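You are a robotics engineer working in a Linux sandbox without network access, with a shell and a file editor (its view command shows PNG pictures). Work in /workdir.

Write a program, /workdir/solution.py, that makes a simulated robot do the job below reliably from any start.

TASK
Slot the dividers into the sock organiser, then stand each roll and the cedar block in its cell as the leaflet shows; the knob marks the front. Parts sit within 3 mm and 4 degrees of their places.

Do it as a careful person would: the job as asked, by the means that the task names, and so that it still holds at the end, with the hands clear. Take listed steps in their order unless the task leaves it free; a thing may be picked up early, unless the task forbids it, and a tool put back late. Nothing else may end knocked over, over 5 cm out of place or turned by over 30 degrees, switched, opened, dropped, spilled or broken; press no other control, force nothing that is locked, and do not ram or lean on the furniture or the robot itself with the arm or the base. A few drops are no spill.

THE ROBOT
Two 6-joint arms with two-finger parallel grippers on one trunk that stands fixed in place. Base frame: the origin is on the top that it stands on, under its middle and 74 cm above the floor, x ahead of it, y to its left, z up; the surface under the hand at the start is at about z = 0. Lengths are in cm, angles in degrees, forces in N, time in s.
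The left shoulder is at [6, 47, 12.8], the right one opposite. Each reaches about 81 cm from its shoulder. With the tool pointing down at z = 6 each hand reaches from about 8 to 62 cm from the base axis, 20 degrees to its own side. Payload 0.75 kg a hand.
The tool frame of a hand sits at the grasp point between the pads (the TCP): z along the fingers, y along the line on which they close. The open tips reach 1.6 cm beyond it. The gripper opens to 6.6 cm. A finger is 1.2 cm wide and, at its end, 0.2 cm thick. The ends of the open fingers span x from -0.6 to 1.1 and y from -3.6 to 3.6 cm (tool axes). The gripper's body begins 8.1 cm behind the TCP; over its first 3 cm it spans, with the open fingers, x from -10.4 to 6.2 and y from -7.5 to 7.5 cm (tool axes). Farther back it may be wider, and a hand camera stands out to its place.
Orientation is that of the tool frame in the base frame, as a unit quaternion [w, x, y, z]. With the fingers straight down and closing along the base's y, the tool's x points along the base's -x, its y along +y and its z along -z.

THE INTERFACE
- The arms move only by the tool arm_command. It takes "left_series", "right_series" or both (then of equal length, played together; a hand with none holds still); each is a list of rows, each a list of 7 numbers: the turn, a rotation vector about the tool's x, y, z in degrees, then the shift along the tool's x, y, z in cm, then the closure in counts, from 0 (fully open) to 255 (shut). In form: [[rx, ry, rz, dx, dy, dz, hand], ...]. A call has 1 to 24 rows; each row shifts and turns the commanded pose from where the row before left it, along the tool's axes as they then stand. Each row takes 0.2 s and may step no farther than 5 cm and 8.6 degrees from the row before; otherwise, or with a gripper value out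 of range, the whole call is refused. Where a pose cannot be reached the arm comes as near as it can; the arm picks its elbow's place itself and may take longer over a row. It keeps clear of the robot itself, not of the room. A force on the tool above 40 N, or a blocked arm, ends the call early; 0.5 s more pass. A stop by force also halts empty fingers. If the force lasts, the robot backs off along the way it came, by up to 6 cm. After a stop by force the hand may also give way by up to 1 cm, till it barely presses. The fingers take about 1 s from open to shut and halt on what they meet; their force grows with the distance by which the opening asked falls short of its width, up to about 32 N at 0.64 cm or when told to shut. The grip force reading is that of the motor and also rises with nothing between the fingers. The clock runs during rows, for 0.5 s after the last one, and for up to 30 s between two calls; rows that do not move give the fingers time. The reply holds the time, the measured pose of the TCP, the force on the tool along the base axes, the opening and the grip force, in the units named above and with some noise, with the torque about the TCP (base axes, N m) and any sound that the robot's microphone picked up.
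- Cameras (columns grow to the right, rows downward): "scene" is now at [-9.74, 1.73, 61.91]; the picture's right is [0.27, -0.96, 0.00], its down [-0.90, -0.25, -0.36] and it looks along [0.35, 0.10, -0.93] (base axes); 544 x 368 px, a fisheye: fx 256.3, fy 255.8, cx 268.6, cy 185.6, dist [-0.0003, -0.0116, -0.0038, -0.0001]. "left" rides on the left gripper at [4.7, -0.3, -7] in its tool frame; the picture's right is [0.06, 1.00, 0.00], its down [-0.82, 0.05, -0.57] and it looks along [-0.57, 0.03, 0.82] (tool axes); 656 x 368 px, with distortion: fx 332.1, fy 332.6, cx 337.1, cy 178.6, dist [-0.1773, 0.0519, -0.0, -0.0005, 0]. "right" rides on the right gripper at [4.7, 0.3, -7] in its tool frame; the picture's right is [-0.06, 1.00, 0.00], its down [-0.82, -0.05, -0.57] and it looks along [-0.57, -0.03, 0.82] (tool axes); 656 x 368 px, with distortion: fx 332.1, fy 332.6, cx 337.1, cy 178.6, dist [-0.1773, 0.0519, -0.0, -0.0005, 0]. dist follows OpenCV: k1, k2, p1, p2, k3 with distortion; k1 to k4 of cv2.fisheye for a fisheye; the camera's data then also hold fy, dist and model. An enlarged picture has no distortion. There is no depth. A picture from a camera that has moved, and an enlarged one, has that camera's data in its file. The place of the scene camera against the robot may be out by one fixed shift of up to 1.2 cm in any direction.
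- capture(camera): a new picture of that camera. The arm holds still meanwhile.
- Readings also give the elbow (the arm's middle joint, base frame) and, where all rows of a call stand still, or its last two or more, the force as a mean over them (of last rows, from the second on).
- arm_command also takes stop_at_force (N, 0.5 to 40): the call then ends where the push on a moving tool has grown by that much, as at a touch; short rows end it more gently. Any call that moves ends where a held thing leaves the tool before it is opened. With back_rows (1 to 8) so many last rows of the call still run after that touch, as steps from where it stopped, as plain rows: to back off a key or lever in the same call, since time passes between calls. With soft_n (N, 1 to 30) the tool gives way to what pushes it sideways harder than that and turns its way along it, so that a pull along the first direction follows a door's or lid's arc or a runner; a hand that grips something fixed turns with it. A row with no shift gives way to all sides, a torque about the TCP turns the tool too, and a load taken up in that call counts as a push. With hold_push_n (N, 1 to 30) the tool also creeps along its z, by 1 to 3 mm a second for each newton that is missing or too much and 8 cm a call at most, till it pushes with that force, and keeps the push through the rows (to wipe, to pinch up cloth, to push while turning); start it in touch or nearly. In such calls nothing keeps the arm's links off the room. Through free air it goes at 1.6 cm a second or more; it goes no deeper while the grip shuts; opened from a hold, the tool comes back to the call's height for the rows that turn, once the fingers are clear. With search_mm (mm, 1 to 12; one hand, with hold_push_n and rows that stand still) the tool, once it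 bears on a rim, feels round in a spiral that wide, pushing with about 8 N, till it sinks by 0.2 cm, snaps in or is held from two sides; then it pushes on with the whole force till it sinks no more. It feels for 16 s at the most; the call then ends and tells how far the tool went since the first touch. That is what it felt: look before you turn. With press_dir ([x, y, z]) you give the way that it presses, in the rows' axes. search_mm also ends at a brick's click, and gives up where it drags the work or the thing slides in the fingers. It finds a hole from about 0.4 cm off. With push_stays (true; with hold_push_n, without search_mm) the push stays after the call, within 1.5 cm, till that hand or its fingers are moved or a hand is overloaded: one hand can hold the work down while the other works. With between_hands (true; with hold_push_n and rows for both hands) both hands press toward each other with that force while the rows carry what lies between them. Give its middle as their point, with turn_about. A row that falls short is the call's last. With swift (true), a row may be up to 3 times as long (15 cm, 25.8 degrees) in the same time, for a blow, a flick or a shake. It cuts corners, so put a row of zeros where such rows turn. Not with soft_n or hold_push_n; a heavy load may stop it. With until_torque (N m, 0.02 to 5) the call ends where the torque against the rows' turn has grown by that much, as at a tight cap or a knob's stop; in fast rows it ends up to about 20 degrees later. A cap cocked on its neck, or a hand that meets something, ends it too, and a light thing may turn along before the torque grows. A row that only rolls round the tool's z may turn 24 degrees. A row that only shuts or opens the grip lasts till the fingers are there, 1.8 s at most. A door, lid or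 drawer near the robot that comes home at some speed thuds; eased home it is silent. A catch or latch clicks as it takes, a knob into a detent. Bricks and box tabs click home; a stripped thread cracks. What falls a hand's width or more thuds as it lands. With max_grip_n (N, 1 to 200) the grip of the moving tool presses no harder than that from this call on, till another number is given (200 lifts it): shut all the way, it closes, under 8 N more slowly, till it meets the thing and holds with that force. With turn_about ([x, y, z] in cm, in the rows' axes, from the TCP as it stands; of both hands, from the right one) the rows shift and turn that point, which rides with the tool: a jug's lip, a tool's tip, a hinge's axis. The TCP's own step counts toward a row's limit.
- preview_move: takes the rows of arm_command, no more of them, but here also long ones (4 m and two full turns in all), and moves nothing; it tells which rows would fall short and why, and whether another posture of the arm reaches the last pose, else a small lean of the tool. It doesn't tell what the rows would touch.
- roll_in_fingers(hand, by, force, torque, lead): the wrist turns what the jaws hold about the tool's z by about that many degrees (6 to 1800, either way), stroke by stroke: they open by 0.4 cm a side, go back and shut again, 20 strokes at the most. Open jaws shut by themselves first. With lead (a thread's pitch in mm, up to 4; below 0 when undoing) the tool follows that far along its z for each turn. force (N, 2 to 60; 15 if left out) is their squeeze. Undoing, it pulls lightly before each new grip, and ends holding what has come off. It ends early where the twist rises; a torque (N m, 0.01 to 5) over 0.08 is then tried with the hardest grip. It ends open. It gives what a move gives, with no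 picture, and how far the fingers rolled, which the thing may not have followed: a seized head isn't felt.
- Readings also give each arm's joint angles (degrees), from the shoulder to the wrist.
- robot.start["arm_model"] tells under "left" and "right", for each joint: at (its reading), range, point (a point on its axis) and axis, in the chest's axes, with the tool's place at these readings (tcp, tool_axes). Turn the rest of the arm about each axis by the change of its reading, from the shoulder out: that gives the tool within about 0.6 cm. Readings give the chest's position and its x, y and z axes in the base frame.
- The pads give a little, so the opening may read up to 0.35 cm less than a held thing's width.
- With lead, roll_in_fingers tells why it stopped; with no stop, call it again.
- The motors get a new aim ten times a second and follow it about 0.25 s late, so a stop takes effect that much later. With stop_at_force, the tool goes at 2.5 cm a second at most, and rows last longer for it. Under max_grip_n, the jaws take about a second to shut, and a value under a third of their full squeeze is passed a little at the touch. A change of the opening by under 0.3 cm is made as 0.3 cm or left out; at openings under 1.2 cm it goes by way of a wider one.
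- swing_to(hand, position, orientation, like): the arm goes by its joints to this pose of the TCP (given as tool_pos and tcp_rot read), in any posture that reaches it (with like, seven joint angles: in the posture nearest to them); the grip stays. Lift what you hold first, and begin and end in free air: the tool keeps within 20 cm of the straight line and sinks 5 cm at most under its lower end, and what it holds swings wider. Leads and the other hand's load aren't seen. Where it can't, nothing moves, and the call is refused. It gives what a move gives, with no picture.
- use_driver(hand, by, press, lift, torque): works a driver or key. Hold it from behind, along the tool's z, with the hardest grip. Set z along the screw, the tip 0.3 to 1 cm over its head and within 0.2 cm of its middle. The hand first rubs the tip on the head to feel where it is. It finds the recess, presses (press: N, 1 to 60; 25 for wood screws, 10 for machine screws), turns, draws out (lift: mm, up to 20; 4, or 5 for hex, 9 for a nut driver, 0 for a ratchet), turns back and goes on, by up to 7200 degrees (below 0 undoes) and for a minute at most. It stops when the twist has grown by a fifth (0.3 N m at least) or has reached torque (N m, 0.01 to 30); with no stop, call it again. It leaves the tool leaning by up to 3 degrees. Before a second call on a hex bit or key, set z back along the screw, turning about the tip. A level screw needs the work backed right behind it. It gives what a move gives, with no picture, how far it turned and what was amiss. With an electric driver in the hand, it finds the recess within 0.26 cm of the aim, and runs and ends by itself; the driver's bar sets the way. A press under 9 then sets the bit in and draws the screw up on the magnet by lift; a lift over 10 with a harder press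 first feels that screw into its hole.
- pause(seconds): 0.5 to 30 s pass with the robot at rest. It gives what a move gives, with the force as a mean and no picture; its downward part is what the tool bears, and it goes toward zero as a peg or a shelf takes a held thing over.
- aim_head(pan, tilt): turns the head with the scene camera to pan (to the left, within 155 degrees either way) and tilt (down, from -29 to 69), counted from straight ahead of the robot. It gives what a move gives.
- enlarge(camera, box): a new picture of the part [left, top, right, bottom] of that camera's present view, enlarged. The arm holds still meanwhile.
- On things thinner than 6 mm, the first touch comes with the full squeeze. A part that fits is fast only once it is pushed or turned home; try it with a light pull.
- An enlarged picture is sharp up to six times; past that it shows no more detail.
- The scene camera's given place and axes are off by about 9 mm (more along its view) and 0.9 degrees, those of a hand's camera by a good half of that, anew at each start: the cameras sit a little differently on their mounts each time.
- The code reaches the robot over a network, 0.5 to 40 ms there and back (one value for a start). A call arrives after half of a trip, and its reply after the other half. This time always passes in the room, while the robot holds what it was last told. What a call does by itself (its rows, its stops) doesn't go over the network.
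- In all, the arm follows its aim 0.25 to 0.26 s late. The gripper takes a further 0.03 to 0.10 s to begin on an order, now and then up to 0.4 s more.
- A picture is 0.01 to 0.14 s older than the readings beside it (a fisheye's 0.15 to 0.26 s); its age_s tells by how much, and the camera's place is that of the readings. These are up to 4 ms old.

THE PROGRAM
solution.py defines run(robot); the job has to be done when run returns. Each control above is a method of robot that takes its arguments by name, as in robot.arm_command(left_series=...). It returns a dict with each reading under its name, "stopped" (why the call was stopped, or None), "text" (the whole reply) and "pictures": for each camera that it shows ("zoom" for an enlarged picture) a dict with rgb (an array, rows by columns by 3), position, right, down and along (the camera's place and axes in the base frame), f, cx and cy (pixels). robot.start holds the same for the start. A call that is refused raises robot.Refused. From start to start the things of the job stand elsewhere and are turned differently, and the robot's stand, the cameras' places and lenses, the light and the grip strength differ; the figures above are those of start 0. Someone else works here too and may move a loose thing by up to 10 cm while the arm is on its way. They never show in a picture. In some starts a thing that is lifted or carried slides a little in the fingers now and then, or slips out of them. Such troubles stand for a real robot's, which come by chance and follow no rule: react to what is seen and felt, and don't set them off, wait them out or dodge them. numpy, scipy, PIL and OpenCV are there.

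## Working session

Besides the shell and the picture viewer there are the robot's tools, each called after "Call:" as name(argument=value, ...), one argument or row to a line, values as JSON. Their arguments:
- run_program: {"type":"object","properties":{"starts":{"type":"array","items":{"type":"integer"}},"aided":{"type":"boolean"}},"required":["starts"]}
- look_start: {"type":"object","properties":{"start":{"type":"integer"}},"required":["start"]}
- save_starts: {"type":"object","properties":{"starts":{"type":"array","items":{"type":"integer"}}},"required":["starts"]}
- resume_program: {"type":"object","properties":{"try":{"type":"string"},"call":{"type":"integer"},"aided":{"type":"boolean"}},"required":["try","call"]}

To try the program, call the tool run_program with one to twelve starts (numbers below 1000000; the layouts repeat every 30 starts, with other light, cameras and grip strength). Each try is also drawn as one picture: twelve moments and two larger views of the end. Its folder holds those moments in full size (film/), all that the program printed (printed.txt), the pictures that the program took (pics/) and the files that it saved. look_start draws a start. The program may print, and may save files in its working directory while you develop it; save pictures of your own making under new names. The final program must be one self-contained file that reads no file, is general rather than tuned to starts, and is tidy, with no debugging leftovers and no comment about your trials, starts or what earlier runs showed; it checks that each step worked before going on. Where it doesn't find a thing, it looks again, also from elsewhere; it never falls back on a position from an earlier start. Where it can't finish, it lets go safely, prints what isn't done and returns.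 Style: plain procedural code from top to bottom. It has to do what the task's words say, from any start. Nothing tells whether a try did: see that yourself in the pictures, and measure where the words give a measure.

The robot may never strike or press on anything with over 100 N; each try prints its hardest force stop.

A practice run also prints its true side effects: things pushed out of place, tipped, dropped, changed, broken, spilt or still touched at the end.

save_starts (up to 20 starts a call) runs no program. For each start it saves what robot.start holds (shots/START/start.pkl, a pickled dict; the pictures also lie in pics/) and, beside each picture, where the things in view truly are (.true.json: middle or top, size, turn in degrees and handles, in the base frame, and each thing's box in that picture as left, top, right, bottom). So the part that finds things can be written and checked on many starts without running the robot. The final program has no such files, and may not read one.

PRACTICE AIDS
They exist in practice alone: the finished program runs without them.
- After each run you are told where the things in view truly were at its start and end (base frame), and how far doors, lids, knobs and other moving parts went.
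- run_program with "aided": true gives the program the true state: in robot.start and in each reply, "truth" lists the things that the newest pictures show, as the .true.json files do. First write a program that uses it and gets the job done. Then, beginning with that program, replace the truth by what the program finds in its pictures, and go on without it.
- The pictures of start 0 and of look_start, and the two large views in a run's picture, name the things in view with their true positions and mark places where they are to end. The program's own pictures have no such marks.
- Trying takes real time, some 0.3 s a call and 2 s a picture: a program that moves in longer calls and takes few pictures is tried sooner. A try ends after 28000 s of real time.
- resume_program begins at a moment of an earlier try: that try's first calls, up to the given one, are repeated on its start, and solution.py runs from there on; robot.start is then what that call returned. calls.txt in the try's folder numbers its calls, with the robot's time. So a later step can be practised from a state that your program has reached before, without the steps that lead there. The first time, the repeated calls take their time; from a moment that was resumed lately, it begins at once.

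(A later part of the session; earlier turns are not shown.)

View /workdir/view/a.png

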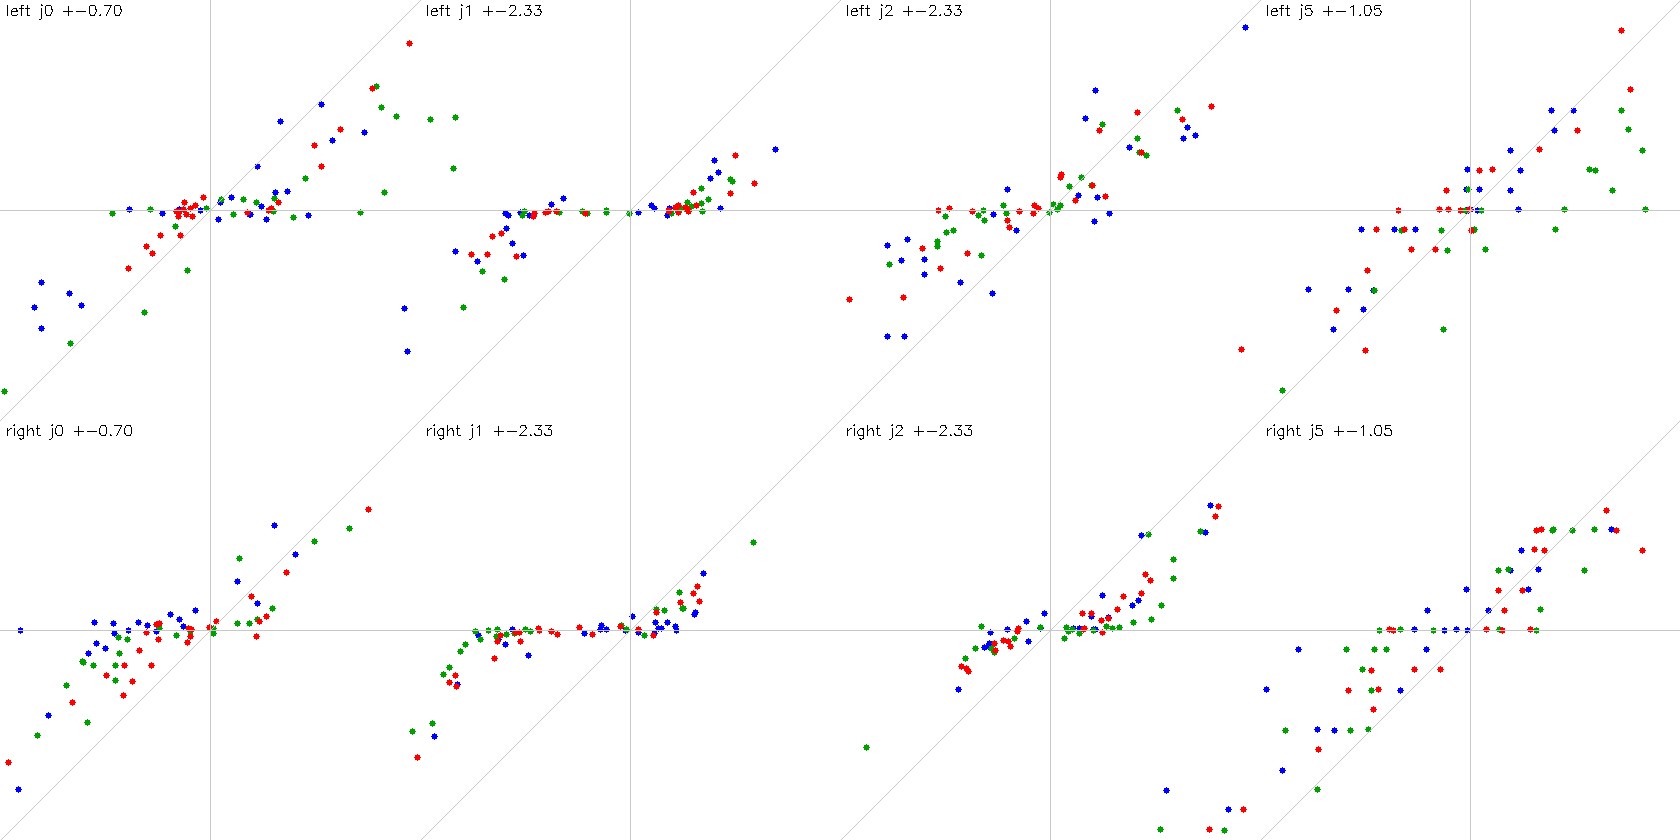

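View /workdir/view/b.png

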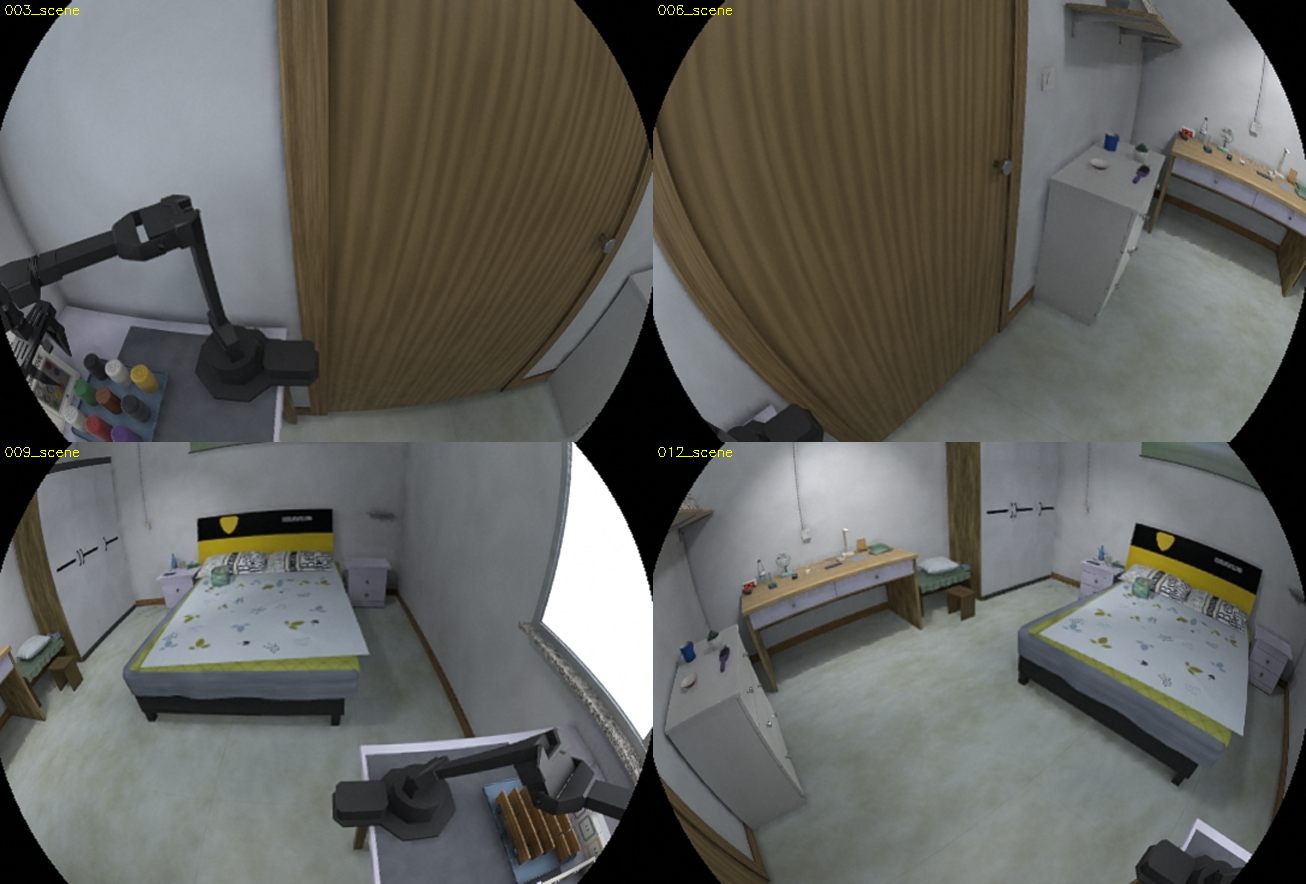

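```bash
cd /workdir && ls && ls dev src runs view | head -100 && cat dev/head0.py src/10_geometry.py src/20_arm.py dev/collect.py
```

```text
dev
pics
runs
shots
solution.py
src
start0
view
dev:
an1.py
an2.py
an3.py
base.py
collect.py
g1.py
g2.py
grid.py
head0.py
kin.py
mont.py
summ.py
vis0.py

runs:
002_start1
004_start0
005_start0
006_start0
007_start0
008_start0
008_start11
008_start3
009_start3

src:
10_geometry.py
20_arm.py

view:
a.png
b.png
m0.png
m1.png
m2.png
m3.png
m4.png
t0.png
t1.png
t10.png
t2.png
t3.png
t4.png
t5.png
t6.png
t7.png
t8.png
t9.png
import cv2, pickle, time
import numpy as np
from scipy.spatial.transform import Rotation
np.set_printoptions(precision=2,suppress=True,linewidth=200)
HANDS=('left','right')
JOINTS=[0,1,3,4,5,6]
ARM_LENGTH=59.8
FRICTION=np.array([0.14,0.85,0.45,0.3,0.25,0.25])
SAG=np.array([0,0,-0.4,0,0.1,0])
class Log:
    def __init__(s,robot): s.robot=robot; s.log=[('start',{},robot.start)]; s.start=robot.start; s.Refused=robot.Refused
    def __getattr__(s,n):
        def f(**k):
            r=getattr(s.robot,n)(**k); s.log.append((n,k,r)); return r
        return f
    def save(s): pickle.dump(s.log,open('log.pkl','wb'))
# ---------------------------------------------------------------- frames

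def turn(vector):
    """Rotation matrix of a rotation vector in degrees."""
    return cv2.Rodrigues(np.radians(np.asarray(vector, float)))[0]


def turn_vector(rotation):
    return Rotation.from_matrix(rotation).as_rotvec(degrees=True)


def frame(place=(0, 0, 0), rotation=np.eye(3)):
    pose = np.eye(4)
    pose[:3, :3] = rotation
    pose[:3, 3] = place
    return pose


def level(x, y, z, yaw=0.0):
    return frame((x, y, z), turn((0, 0, yaw)))


def inverse(pose):
    return frame(-pose[:3, :3].T @ pose[:3, 3], pose[:3, :3].T)


def apply(pose, points):
    return np.asarray(points, float) @ pose[:3, :3].T + pose[:3, 3]


def nudge(pose, step):
    """Shift a pose and turn it about its own origin, both in base axes."""
    return frame(pose[:3, 3] + step[:3], turn(step[3:]) @ pose[:3, :3])


def raised(pose, height):
    return frame(pose[:3, 3] + (0, 0, height), pose[:3, :3])


def offset(pose, other):
    """The nudge that takes other to pose."""
    return np.r_[pose[:3, 3] - other[:3, 3], turn_vector(pose[:3, :3] @ other[:3, :3].T)]


def yaw_of(pose):
    return np.degrees(np.arctan2(pose[1, 0], pose[0, 0]))


def lean_of(pose):
    return np.degrees(np.arccos(np.clip(pose[2, 2], -1, 1)))


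def tool_turn(yaw, tilt=0.0):
    """Fingers down, camera looking toward yaw; a tilt swings the fingers that way."""
    return turn((0, 0, yaw)) @ np.diag([-1.0, 1.0, -1.0]) @ turn((0, -tilt, 0))


# ---------------------------------------------------------------- arm kinematics

def make_arm(start, hand):
    model = start['arm_model'][hand]
    chest = np.array(start['chest position'])
    axes = np.array(model['axis'])[JOINTS]
    return {
        'at': np.array(model['at'])[JOINTS],
        'range': np.array(model['range'])[JOINTS],
        'points': np.array(model['point'])[JOINTS] + chest,
        'axes': axes / np.linalg.norm(axes, axis=1)[:, None],
        'tool': frame(model['tcp'] + chest, turn(turn_vector(np.array(model['tool_axes']).T))),
        'slack': np.zeros(6),
        'closure': 0,
    }


def forward(arm, angles):
    """Tool pose, its change per degree of each joint, and the joints' places."""
    rotation, shift = np.eye(3), np.zeros(3)
    axes, points = np.zeros((6, 3)), np.zeros((6, 3))
    for j in range(6):
        axes[j] = rotation @ arm['axes'][j]
        points[j] = rotation @ arm['points'][j] + shift
        rotation = rotation @ turn(arm['axes'][j] * (angles[j] - arm['at'][j]))
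        shift = points[j] - rotation @ arm['points'][j]
    pose = frame(shift, rotation) @ arm['tool']
    return pose, np.vstack([np.radians(np.cross(axes, pose[:3, 3] - points).T), axes.T]), points


def solve_joints(arm, pose, seed=None):
    """Joint angles for a tool pose, elbow up, or None if it is out of reach."""
    shoulder = arm['points'][1]
    wrist = apply(pose, apply(inverse(arm['tool']), arm['points'][4])) - shoulder
    if np.linalg.norm(wrist) > ARM_LENGTH:
        return None
    if seed is None:
        bearing = np.degrees(np.arctan2(wrist[1], wrist[0]))
        seed = np.array([bearing * arm['axes'][0, 2], 10, 80, 0, 80, 0.0])
        roll = yaw_of(inverse(forward(arm, seed)[0]) @ pose)
        seed[5] = roll * np.sign(arm['axes'][5] @ arm['tool'][:3, 2])
    angles = np.array(seed, float)
    for _ in range(40):
        now, rates, _ = forward(arm, angles)
        miss = offset(pose, now)
        if np.abs(miss).max() < 1e-3:
            inside = (angles > arm['range'][:, 0] + 2) & (angles < arm['range'][:, 1] - 2)
            return angles if inside.all() else None
        step = np.linalg.solve(rates.T @ rates + 1e-5 * np.eye(6), rates.T @ miss)
        angles += step * min(1, 20 / np.abs(step).max())
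        angles[2] = max(angles[2], arm['range'][2, 0] + 14)
    return None


def take_readings(state, reply):
    """Update both arms' joint angles, refined by the finer position reading."""
    state['reply'] = reply
    for hand in HANDS:
        arm = state[hand]
        angles = np.array(reply[hand + '_joint angles'], float)[JOINTS]
        pose, rates, _ = forward(arm, angles)
        miss = np.array(reply[hand + '_tool_pos']) - pose[:3, 3]
        angles += rates[:3].T @ np.linalg.solve(rates[:3] @ rates[:3].T + 0.03 * np.eye(3), miss)
        arm['slack'] = np.clip(arm['slack'] - angles + arm.get('angles', angles), -FRICTION, FRICTION)
        arm['angles'] = angles
        arm['width'] = reply[hand + '_gripper_width']
        arm.setdefault('aim', angles)


def drive(state,hand,aim,pace=3.0):
    arm=state[hand]
    a=forward(arm,arm['aim'])[0]; b=forward(arm,aim)[0]
    n=int(np.ceil(max(np.linalg.norm(b[:3,3]-a[:3,3])/pace,np.abs(aim-arm['aim']).sum()/7/1.0 if False else np.linalg.norm(aim-arm['aim'])/6,1)))
    rows=[];last=a
    for t in np.arange(1,n+1)/n:
        p=frame(a[:3,3]+t*(b[:3,3]-a[:3,3]),forward(arm,arm['aim']+t*(aim-arm['aim']))[0][:3,:3])
        s=inverse(last)@p; last=p
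        rows.append([*turn_vector(s[:3,:3]).tolist(),*s[:3,3].tolist(),arm['closure']])
    q0=arm['angles']; s0=arm['slack']
    for i in range(0,n,24):
        r=state['robot'].arm_command(**{hand+'_series':rows[i:i+24]})
        if r['stopped']: print('stopped',r['stopped'])
    arm['slack']=arm['slack']+aim-arm['aim']; arm['aim']=aim
    take_readings(state,r)
def go(state,hand,pose):
    arm=state[hand]; q=solve_joints(arm,pose)
    if q is None: print('no ik',pose[:3,3]); return False
    drive(state,hand,q+SAG+FRICTION*np.clip((q-arm['angles'])/0.5,-1,1))
    print(hand,'go err',offset(forward(arm,arm['angles'])[0],pose),q)
    return True
def settle(state,hand,pose,n=3):
    arm=state[hand]; q=solve_joints(arm,pose,arm['angles'])
    for i in range(n):
        e=q-arm['angles']
        want=np.abs(e)>[0.03,0.25,0.15,0.1,0.1,0.1]
        drive(state,hand,arm['aim']+e+0.7*want*(np.sign(e)*FRICTION-arm['slack']))
        print('   settle',offset(forward(arm,arm['angles'])[0],pose),'slack',arm['slack'])
def run(robot):
    robot=Log(robot)
    state={'robot':robot}
    for h in HANDS: state[h]=make_arm(robot.start,h)
    take_readings(state,robot.start)
    org=[t for t in robot.start['truth'] if t['name']=='sock organiser'][0]['centre']
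    ox,oy=org[0]+1.2,org[1]
    go(state,'left',frame([25,42,24],tool_turn(0)))
    go(state,'right',frame([25,-40,24],tool_turn(0)))
    take_readings(state,robot.aim_head(pan=0,tilt=58))
    robot.pause(seconds=0.5)
    robot.capture(camera='scene')
    robot.enlarge(camera='scene',box=[200,100,340,240])
    rng=np.random.default_rng(int(abs(org[0]*7+org[1]*13)))
    for hand,s in(('left',1),('right',-1)):
        k=0
        for trial in range(200):
            yaw=s*rng.uniform(-130,30); tilt=rng.uniform(-20,25)
            z=rng.uniform(14,26)
            back=(z-3)*np.tan(np.radians(tilt+20))-3
            p=[ox+rng.uniform(-4,4)-back*np.cos(np.radians(yaw)),oy+rng.uniform(-6,6)-back*np.sin(np.radians(yaw)),z]
            if p[0]>ox+4 or p[0]<15: continue
            pose=frame(p,tool_turn(yaw,tilt)); q=solve_joints(state[hand],pose)
            if q is None or q[2]<30: continue
            state[hand]['closure']=[0,0,128,0,0,240,0,0,0,64,0,0,0,0][k]
            go(state,hand,pose); 
            take_readings(state,robot.pause(seconds=1.0))
            robot.capture(camera=hand)
            if k in(3,7):
                for j in range(4):
                    pose=nudge(pose,rng.normal(size=6)*[.2,.2,.1,.3,.3,.7])
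                    settle(state,hand,pose)
                    robot.capture(camera=hand)
            k+=1
            if k==14: break
        go(state,hand,frame([25,s*42,24],tool_turn(0)))
    robot.save()
```

```bash
cd /workdir && cat dev/vis0.py dev/g2.py dev/grid.py && cat shots/0/pics/000_scene.true.json | head -c 3000
```

```text
import numpy as np, cv2, pickle, json
from scipy.spatial.transform import Rotation as Rot
from scipy.optimize import least_squares
from scipy.ndimage import map_coordinates
np.set_printoptions(precision=3,suppress=True,linewidth=200)
def frame(R,p):
    T=np.eye(4);T[:3,:3]=R;T[:3,3]=p;return T
def inv(T): return frame(T[:3,:3].T,-T[:3,:3].T@T[:3,3])
def app(T,P): return np.asarray(P)@T[:3,:3].T+T[:3,3]
def nudge(T,d): return frame(Rot.from_rotvec(d[3:],degrees=True).as_matrix()@T[:3,:3],T[:3,3]+d[:3])
def diff(A,B): return np.r_[A[:3,3]-B[:3,3],Rot.from_matrix(A[:3,:3]@B[:3,:3].T).as_rotvec(degrees=True)]
def camT(pic): return frame(Rot.from_matrix(np.array([pic['right'],pic['down'],pic['along']]).T).as_matrix(),pic['position'])
def proj(pic,T,P):
    q=(np.asarray(P,float)-T[:3,3])@T[:3,:3]
    x=q[...,:2]/np.maximum(q[...,2:],0.1)
    r2=(x*x).sum(-1,keepdims=True)
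    m=pic.get('model')
    if m=='fisheye':
        k=pic['dist'];r=np.sqrt(r2)+1e-9;t=np.arctan(r);t2=t*t
        x=x*t*(1+t2*(k[0]+t2*(k[1]+t2*(k[2]+t2*k[3]))))/r
    elif m=='radial':
        k1,k2,p1,p2,k3=pic['dist'];a=x[...,:1];b=x[...,1:]
        x=x*(1+r2*(k1+r2*(k2+r2*k3)))+np.concatenate([2*p1*a*b+p2*(r2+2*a*a),p1*(r2+2*b*b)+2*p2*a*b],-1)
    return x*[pic['f'],pic.get('fy',pic['f'])]+[pic['cx'],pic['cy']]
def loadpic(f):
    p=json.load(open(f+'.json')); p={k:np.array(v) if isinstance(v,list) else v for k,v in p.items()}
    p['rgb']=cv2.imread(f+'.png')[:,:,::-1].copy(); return p
def hidden(eye,P,boxes,eps=0.02):
    """boxes: (n,2,3) axis-aligned; eye, P in the same frame"""
    D=P-eye; D=np.where(np.abs(D)<1e-9,1e-9,D)
    t0=(boxes[None,:,0]+eps-eye)/D[:,None]; t1=(boxes[None,:,1]-eps-eye)/D[:,None]
    lo=np.minimum(t0,t1).max(-1); hi=np.maximum(t0,t1).min(-1)
    return ((lo<hi)&(lo<1)&(hi>0)).any(1)
def profiles(pic,uv,nrm,reach,along=2):
    if 'img' not in pic: pic['img']=cv2.GaussianBlur(pic['rgb'].astype(np.float32),(0,0),0.6)
    s=np.arange(-reach-1,reach+1.01,0.5)
    tan=nrm[:,::-1]*[1,-1]
    out=0
    for k in range(-along,along+1):
        g=(uv[:,None]+s[None,:,None]*nrm[:,None]+k*tan[:,None]).astype(np.float32)
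        out=out+cv2.remap(pic['img'],g[...,0],g[...,1],cv2.INTER_CUBIC,borderMode=cv2.BORDER_REPLICATE)
    out=out/(2*along+1)
    return s[1:-1],out[:,2:]-out[:,:-2]
def find_edges(pic,uv,nrm,reach):
    s,g=profiles(pic,uv,nrm,reach)
    m=np.linalg.norm(g,axis=2)
    pk=(m[:,1:-1]>=m[:,:-2])&(m[:,1:-1]>m[:,2:])
    sc=pk*np.sqrt(m[:,1:-1])*np.exp(-0.5*(s[1:-1]/reach)**2)
    i=sc.argmax(1)+1; r=np.arange(len(i))
    a,b,c=m[r,i-1],m[r,i],m[r,i+1]
    off=s[i]+0.25*(a-c)/np.minimum(a-2*b+c,-1e-6)
    return off,b*pk.any(1),g[r,i]
import sys,glob; sys.path.insert(0,'dev')
from vis0 import *
names='a b t H zf tp bf tb xr hr pr rg rw Hp wp'.split()
g0=np.array([14,10,1,6.1,.9,1.3,10,1,3.33,5.8,.45,.25,.5,8.8,15.3])
def model(g):
    a,b,t,H,zf,tp,bf,tb,xr,hr,pr,rg,rw,Hp,wp=g
    E=[];N=[]
    def e(n,p,q): E.append([p,q]);N.append(n)
    B=[[[-bf-tp,-wp,0],[-bf,wp,Hp]],[[b,-a,0],[b+tb,a,H]],[[-bf,-a,0],[b,a,zf]],[[-bf,a,0],[b+tb,a+t,H]],[[-bf,-a-t,0],[b+tb,-a,H]],[[-bf-4,-1.5,2],[-bf-tp,1.5,6.5]]]
    for s in(1,-1):
        e('side_out',[-bf,s*(a+t),H],[b+tb,s*(a+t),H]); e('side_in',[-bf,s*a,H],[b,s*a,H]); e('side_floor',[-bf,s*a,zf],[b,s*a,zf])
        e('side_foot',[-bf,s*(a+t),0],[b+tb,s*(a+t),0])
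        e('pan_end',[-bf-tp,s*wp,Hp],[-bf,s*wp,Hp]); e('pan_vf',[-bf-tp,s*wp,0],[-bf-tp,s*wp,Hp]); e('pan_vb',[-bf,s*wp,0],[-bf,s*wp,Hp])
        e('corner',[b,s*a,zf],[b,s*a,H]);e('fcorner',[-bf,s*a,zf],[-bf,s*a,H])
        for x in(-xr,xr):
            for k in(-1,1):
                x0,x1=sorted([x+k*rg,x+k*(rg+rw)]); y0,y1=sorted([s*a,s*(a-pr)])
                B.append([[x0,y0,zf],[x1,y1,hr-.1]])
                e('rib_in',[x+k*rg,s*(a-pr),zf],[x+k*rg,s*(a-pr),hr-.3]); e('rib_out',[x+k*(rg+rw),s*(a-pr),zf],[x+k*(rg+rw),s*(a-pr),hr-.3])
                e('rib_foot',[x0,s*(a-pr),zf],[x1,s*(a-pr),zf])
    e('back_out',[b+tb,-a-t,H],[b+tb,a+t,H]);e('back_in',[b,-a,H],[b,a,H]);e('back_floor',[b,-a,zf],[b,a,zf]);e('front_floor',[-bf,-a,zf],[-bf,a,zf])
    e('pan_in',[-bf,-wp,Hp],[-bf,wp,Hp]);e('pan_out',[-bf-tp,-wp,Hp],[-bf-tp,wp,Hp]);e('pan_foot',[-bf-tp,-wp,0],[-bf-tp,wp,0])
    return np.array(E,float),np.array(B,float),N
O=frame(np.eye(3),[32.5,2,0])
d='runs/006_start0/pics/'
groups=[([d+'009_zoom',d+'010_zoom',d+'011_zoom'],[0.716,0.763,0.391,-0.65,0.068,-0.908]),
([d+'015_left',d+'016_zoom'],[-1.01,0.362,0.317,-0.742,-2.595,-2.231]),([d+'044_left',d+'045_zoom'],[0.223,0.562,1.177,0.39,-0.468,-2.979]),([d+'020_left',d+'021_zoom'],[0.769,-0.592,1.023,1.451,-0.244,-3.652]),
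([d+'040_left',d+'041_zoom'],[0.223,0.562,1.177,0.39,-0.468,-2.979])]
V=[];C=[]
for i,(fs,dd) in enumerate(groups):
    for f in fs: V.append((i,loadpic(f)))
    C.append(nudge(camT(V[-1][1]),np.array(dd)))
g=g0.copy()
free=[i for i,n in enumerate(names) if n not in('wp','b','hr')]
for it,reach in enumerate([12,8,5,3,3,2,2]):
    E,B,N=model(g); obs=[]
    for i,p in V:
        L=np.linalg.norm(E[:,1]-E[:,0],axis=1)
        idx=np.concatenate([np.full(max(1,int(l/.25)),k) for k,l in enumerate(L)]); fr=np.concatenate([(np.arange(max(1,int(l/.25)))+.5)/max(1,int(l/.25)) for l in L])
        P=E[idx,0]+fr[:,None]*(E[idx,1]-E[idx,0])
        Tc=inv(O)@C[i]
        uv=proj(p,Tc,P); t=proj(p,Tc,P+.01*(E[idx,1]-E[idx,0])/L[idx,None])-uv; t/=np.linalg.norm(t,axis=1)[:,None]+1e-12
        n=t[:,::-1]*[1,-1]; H,W=p['rgb'].shape[:2]
        q=app(inv(Tc),P)
        ok=~hidden(Tc[:3,3],P,B)&(uv>4).all(1)&(uv<[W-5,H-5]).all(1)&(q[:,2]>.5*np.linalg.norm(q,axis=1))
        if reach>4: ok&=np.array([not N[k].startswith('rib') for k in idx])
        if i>0:
            dark=cv2.dilate((cv2.GaussianBlur(p['rgb'],(0,0),2).max(2)<48).astype(np.uint8),np.ones((9,9)))
            ui=np.clip(uv,0,[W-1,H-1]).astype(int); ok&=dark[ui[:,1],ui[:,0]]==0
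        if ok.sum()==0: continue
        off,m,_=find_edges(p,uv[ok],n[ok],reach); k=m>3
        obs.append((i,p,idx[ok][k],fr[ok][k],(uv[ok]+off[:,None]*n[ok])[k],n[ok][k],np.minimum(m[k]/10,1)))
    def res(x,w=True):
        gg=g.copy()
        if it>=2: gg[free]+=x[:len(free)]
        gg[6]=gg[1]=gg[6]
        E,_,_=model(gg); x=x[len(free):]
        return np.concatenate([((proj(p,inv(O)@nudge(C[i],x[6*i:6*i+6]),E[idx,0]+fr[:,None]*(E[idx,1]-E[idx,0]))-u)*n).sum(1)*(wt if w else 1) for i,p,idx,fr,u,n,wt in obs])
    s=least_squares(lambda x:np.r_[res(x),x*.1],np.zeros(len(free)+6*len(C)),loss='cauchy',f_scale=reach/5,max_nfev=15)
    r=res(s.x,False)
    if it>=2: g[free]+=s.x[:len(free)]; g[1]=g[6]
    C=[nudge(c,s.x[len(free)+6*i:][:6]) for i,c in enumerate(C)]
    print(reach,np.median(np.abs(r)),dict(zip(names,g.round(3).tolist())))
ids=np.concatenate([o[2] for o in obs]);nm=np.array(N)[ids]
for n in sorted(set(N)): 
    if (nm==n).any(): print(n,(nm==n).sum(),np.median(np.abs(r[nm==n])).round(2),end='; ')
print()
ims=[]
for i,p,idx,fr,u,n,wt in obs:
    if p.get('model') or i==0: print(i,diff(C[i],camT(p)))
    E,_,_=model(g); uv=proj(p,inv(O)@C[i],E[idx,0]+fr[:,None]*(E[idx,1]-E[idx,0]))
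    im=cv2.resize(p['rgb'][:,:,::-1],None,fx=2,fy=2,interpolation=cv2.INTER_CUBIC)
    for a in uv: cv2.circle(im,tuple(((a*2+.5)*8).astype(int)),8,(0,0,255),-1,cv2.LINE_AA,3)
    cv2.imwrite(f'view/t{len(ims)}.png',im); ims.append(im)
import sys,cv2,numpy as np
out=sys.argv[1]; cols=int(sys.argv[2]); sc=float(sys.argv[3]); fs=sys.argv[4:]
ims=[cv2.imread(f) for f in fs]
ims=[cv2.resize(i,None,fx=sc,fy=sc,interpolation=cv2.INTER_CUBIC if sc>1 else cv2.INTER_AREA) for i in ims]
H=max(i.shape[0] for i in ims);W=max(i.shape[1] for i in ims)
rows=(len(ims)+cols-1)//cols
G=np.zeros((rows*H,cols*W,3),np.uint8)
for k,i in enumerate(ims):
    cv2.putText(i,fs[k].split('/')[-1][:-4],(4,14),0,0.45,(0,255,255),1)
    G[k//cols*H:k//cols*H+i.shape[0],k%cols*W:k%cols*W+i.shape[1]]=i
cv2.imwrite(out,G)
{"time_s": 0.0, "things": [{"name": "sock organiser", "centre": [31.5, 2.0, 4.4], "size": [30.6, 24.4, 8.8], "yaw": -90.0, "tilt": 0, "foot_top_z": [0.0, 8.8], "box": [239, 84, 365, 182]}, {"name": "long divider", "centre": [37.8, 33.8, 2.9], "size": [27.8, 0.4, 5.0], "yaw": -90.0, "tilt": 0, "foot_top_z": [0.4, 5.4], "box": [182, 84, 251, 110]}, {"name": "long divider", "centre": [33.8, 33.8, 2.9], "size": [27.8, 0.4, 5.0], "yaw": -90.0, "tilt": 0, "foot_top_z": [0.4, 5.4], "box": [164, 93, 247, 122]}, {"name": "short divider", "centre": [29.8, 33.8, 2.9], "size": [19.8, 0.4, 5.0], "yaw": -90.0, "tilt": 0, "foot_top_z": [0.4, 5.4], "box": [165, 100, 229, 129]}, {"name": "short divider", "centre": [25.8, 33.9, 2.9], "size": [19.8, 0.4, 5.0], "yaw": -90.0, "tilt": 0, "foot_top_z": [0.4, 5.4], "box": [159, 110, 225, 139]}, {"name": "short divider", "centre": [21.8, 33.9, 2.9], "size": [19.8, 0.4, 5.0], "yaw": -90.0, "tilt": 0, "foot_top_z": [0.4, 5.4], "box": [153, 121, 220, 150]}, {"name":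 "sock roll", "centre": [30.5, -37.2, 4.0], "size": [5.1, 5.1, 7.2], "yaw": -90.0, "tilt": 0, "foot_top_z": [0.4, 7.6], "box": [418, 155, 443, 181]}, {"name": "sock roll", "centre": [38.7, -20.8, 4.0], "size": [5.1, 5.1, 7.2], "yaw": -90.0, "tilt": 0, "foot_top_z": [0.4, 7.6], "box": [372, 117, 397, 143]}, {"name": "sock roll", "centre": [22.3, -29.0, 4.0], "size": [5.1, 5.1, 7.2], "yaw": -90.0, "tilt": 0, "foot_top_z": [0.4, 7.6], "box": [395, 175, 421, 200]}, {"name": "sock roll", "centre": [38.7, -37.2, 4.0], "size": [5.1, 5.1, 7.2], "yaw": -90.0, "tilt": 0, "foot_top_z": [0.4, 7.6], "box": [418, 132, 441, 159]}, {"name": "sock roll", "centre": [38.7, -29.0, 4.0], "size": [5.1, 5.1, 7.2], "yaw": -90.0, "tilt": 0, "foot_top_z": [0.4, 7.6], "box": [395, 125, 420, 152]}, {"name": "sock roll", "centre": [22.3, -37.2, 4.0], "size": [5.1, 5.1, 7.2], "yaw": -90.0, "tilt": 0, "foot_top_z": [0.4, 7.6], "box": [419, 182, 444, 207]}, {"name": "rolled tie", "centre": [30.5, -20.8, 4.2], "size": [5.1, 5.1, 7.6], "yaw": -90.0, "tilt": 0, "foot_top_z": [0.4, 8.0], "box": [371, 138, 396, 167]}, {"name": "rolled tie", "centre": [22.3, -20.8, 4.2], "size": [5.1, 5.1, 7.6], "yaw": -90.0, "tilt": 0, "foot_top_z": [0.4, 8.0], "box": [368, 165, 396, 193]}, {"name": "cedar block", "centre": [30.5, -29.0, 3.9], "size": [4.7, 4.7, 7.0], "yaw": -90.0, "tilt": 0, "foot_top_z": [0.4, 7.4], "box": [396, 148, 421, 174]}, {"name": "sock tray", "centre": [30.5, -29.0, 0.6], "size": [25.0, 25.0, 1.2], "yaw": -90.0, "tilt": 0, "foot_top_z": [0.0, 1.2], "box": [360, 121, 437, 217]}]}
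```

View /workdir/start0/pics/000_scene.png

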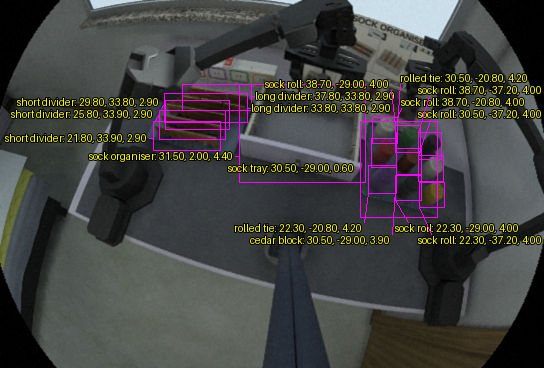

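```bash
cd /workdir && ls runs/008_start0/pics | grep png | tr '\n' ' '; ls runs/006_start0/pics | grep png | tr '\n' ' '; python dev/grid.py view/a.png 3 0.75 $(ls runs/008_start0/pics/*left.png | sed -n '2,4p;9,11p') $(ls runs/008_start3/pics/*right.png | sed -n '2,4p')
```

```text
000_left.png 000_right.png 000_scene.png 006_scene.png 007_zoom.png 011_left.png 014_left.png 019_left.png 023_left.png 027_left.png 032_left.png 036_left.png 041_left.png 044_left.png 048_left.png 052_left.png 055_left.png 060_left.png 064_left.png 069_left.png 073_left.png 077_left.png 081_left.png 085_left.png 089_left.png 092_left.png 096_left.png 101_right.png 105_right.png 108_right.png 112_right.png 116_right.png 120_right.png 125_right.png 129_right.png 133_right.png 136_right.png 140_right.png 143_right.png 148_right.png 152_right.png 156_right.png 160_right.png 164_right.png 167_right.png 170_right.png 174_right.png 177_right.png 181_right.png 000_left.png 000_right.png 000_scene.png 008_scene.png 009_zoom.png 010_zoom.png 011_zoom.png 012_zoom.png 015_left.png 016_zoom.png 020_left.png 021_zoom.png 026_left.png 027_zoom.png 030_left.png 031_zoom.png 035_left.png 036_zoom.png 040_left.png 041_zoom.png 044_left.png 045_zoom.png 
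```

View /workdir/view/a.png

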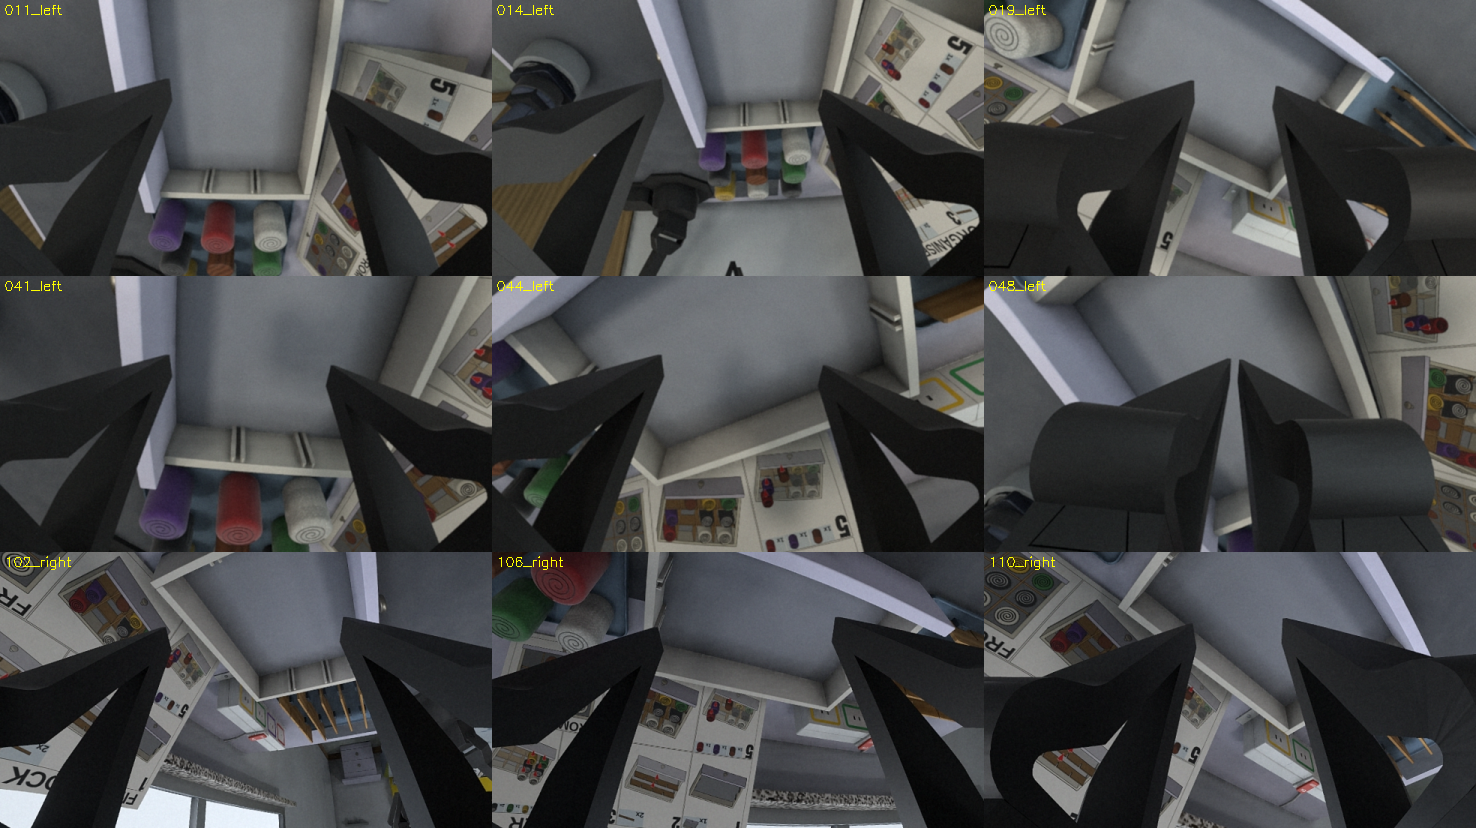

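```bash
cd /workdir && d=runs/006_start0/pics; python dev/grid.py view/a.png 3 0.8 $d/009_zoom.png $d/010_zoom.png $d/012_zoom.png $d/026_left.png $d/030_left.png $d/035_left.png; ls runs/005_start0/pics runs/004_start0/pics | grep png | tr '\n' ' '
```

```text
000_left.png 000_right.png 000_scene.png 005_scene.png 006_zoom.png 007_zoom.png 008_zoom.png 009_zoom.png 010_zoom.png 011_zoom.png 012_zoom.png 013_zoom.png 000_left.png 000_right.png 000_scene.png 003_left.png 004_zoom.png 008_left.png 009_zoom.png 012_left.png 016_left.png 017_zoom.png 023_right.png 024_zoom.png 027_right.png 028_zoom.png 029_zoom.png 035_right.png 036_zoom.png 
```

View /workdir/view/a.png

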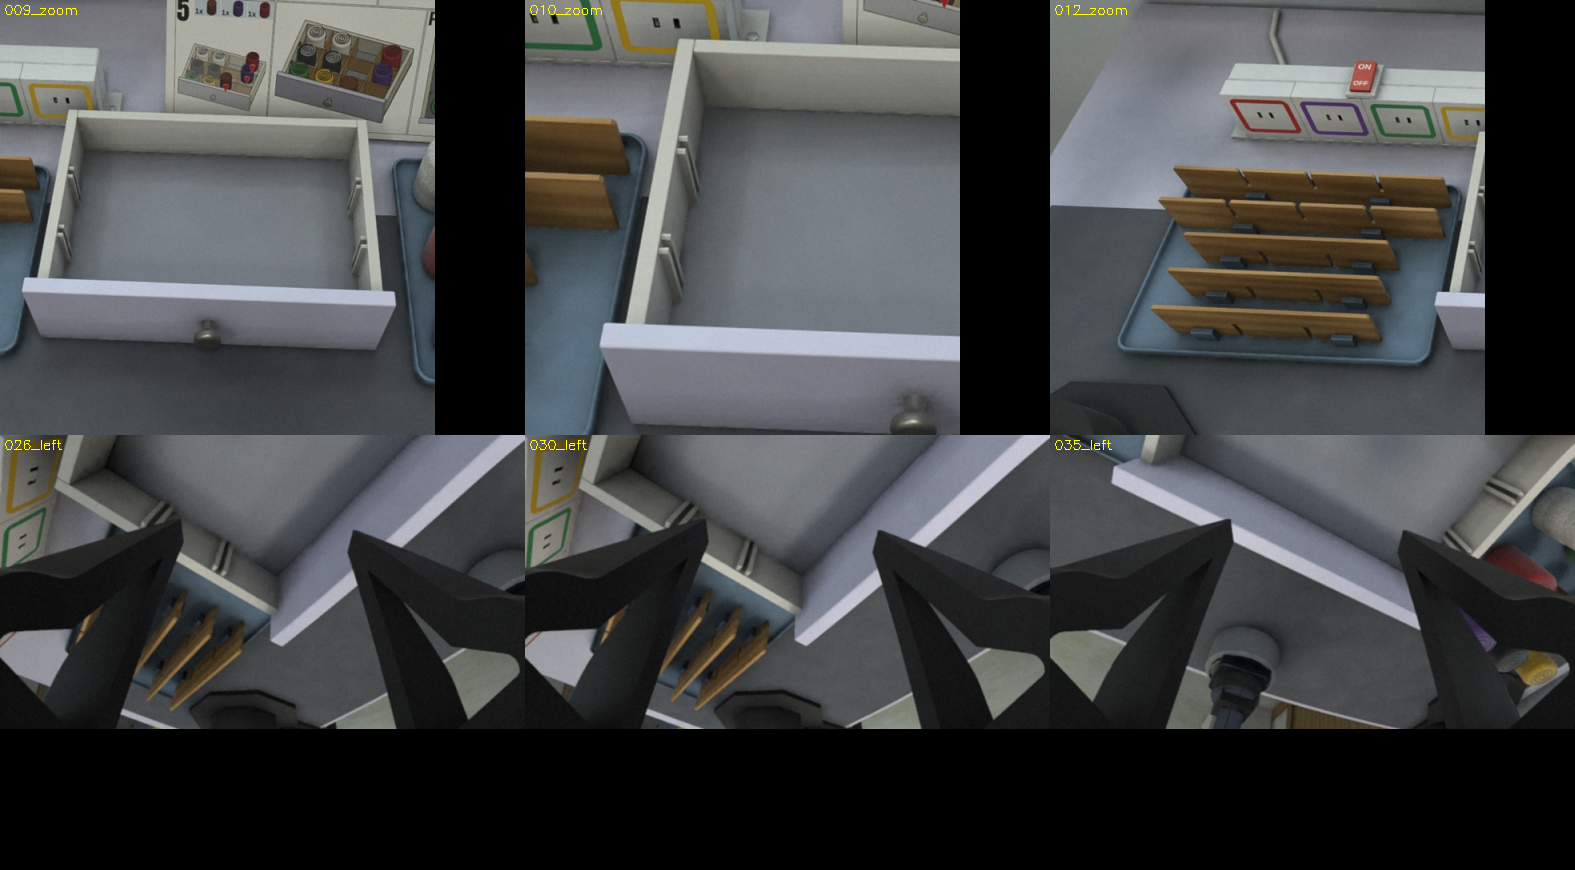

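```bash
cd /workdir && cat > dev/fing0.py <<'E'
import pickle,cv2,numpy as np
L=pickle.load(open('runs/008_start0/log.pkl','rb'))
by={}
for n,k,r in L:
    if n=='capture' and k['camera']=='left':
        by.setdefault(round(r['left_gripper_width'],1),[]).append(r['pictures']['left']['rgb'])
print({k:len(v) for k,v in by.items()})
print({k:(v if k!='rgb' else 0) for k,v in r.items() if k in('text',)})
ims=[]
for w in sorted(by)[::-1][:4]:
    m=np.median(np.array(by[w]),0) if len(by[w])<3 else np.max(np.array(by[w]),0)
    m=(255*(m/255)**.5).astype(np.uint8)
    m=cv2.resize(m[:,:,::-1],None,fx=1.25,fy=1.25,interpolation=cv2.INTER_CUBIC)
    ims.append(m)
cv2.imwrite('view/a.png',np.vstack([np.hstack(ims[:2]),np.hstack(ims[2:4])]))
E
python dev/fing0.py
```

```text
Traceback (most recent call last):
  File "/workdir/dev/fing0.py", line 6, in <module>
    by.setdefault(round(r['left_gripper_width'],1),[]).append(r['pictures']['left']['rgb'])
                        ~^^^^^^^^^^^^^^^^^^^^^^
KeyError: 'left_gripper_width'
```

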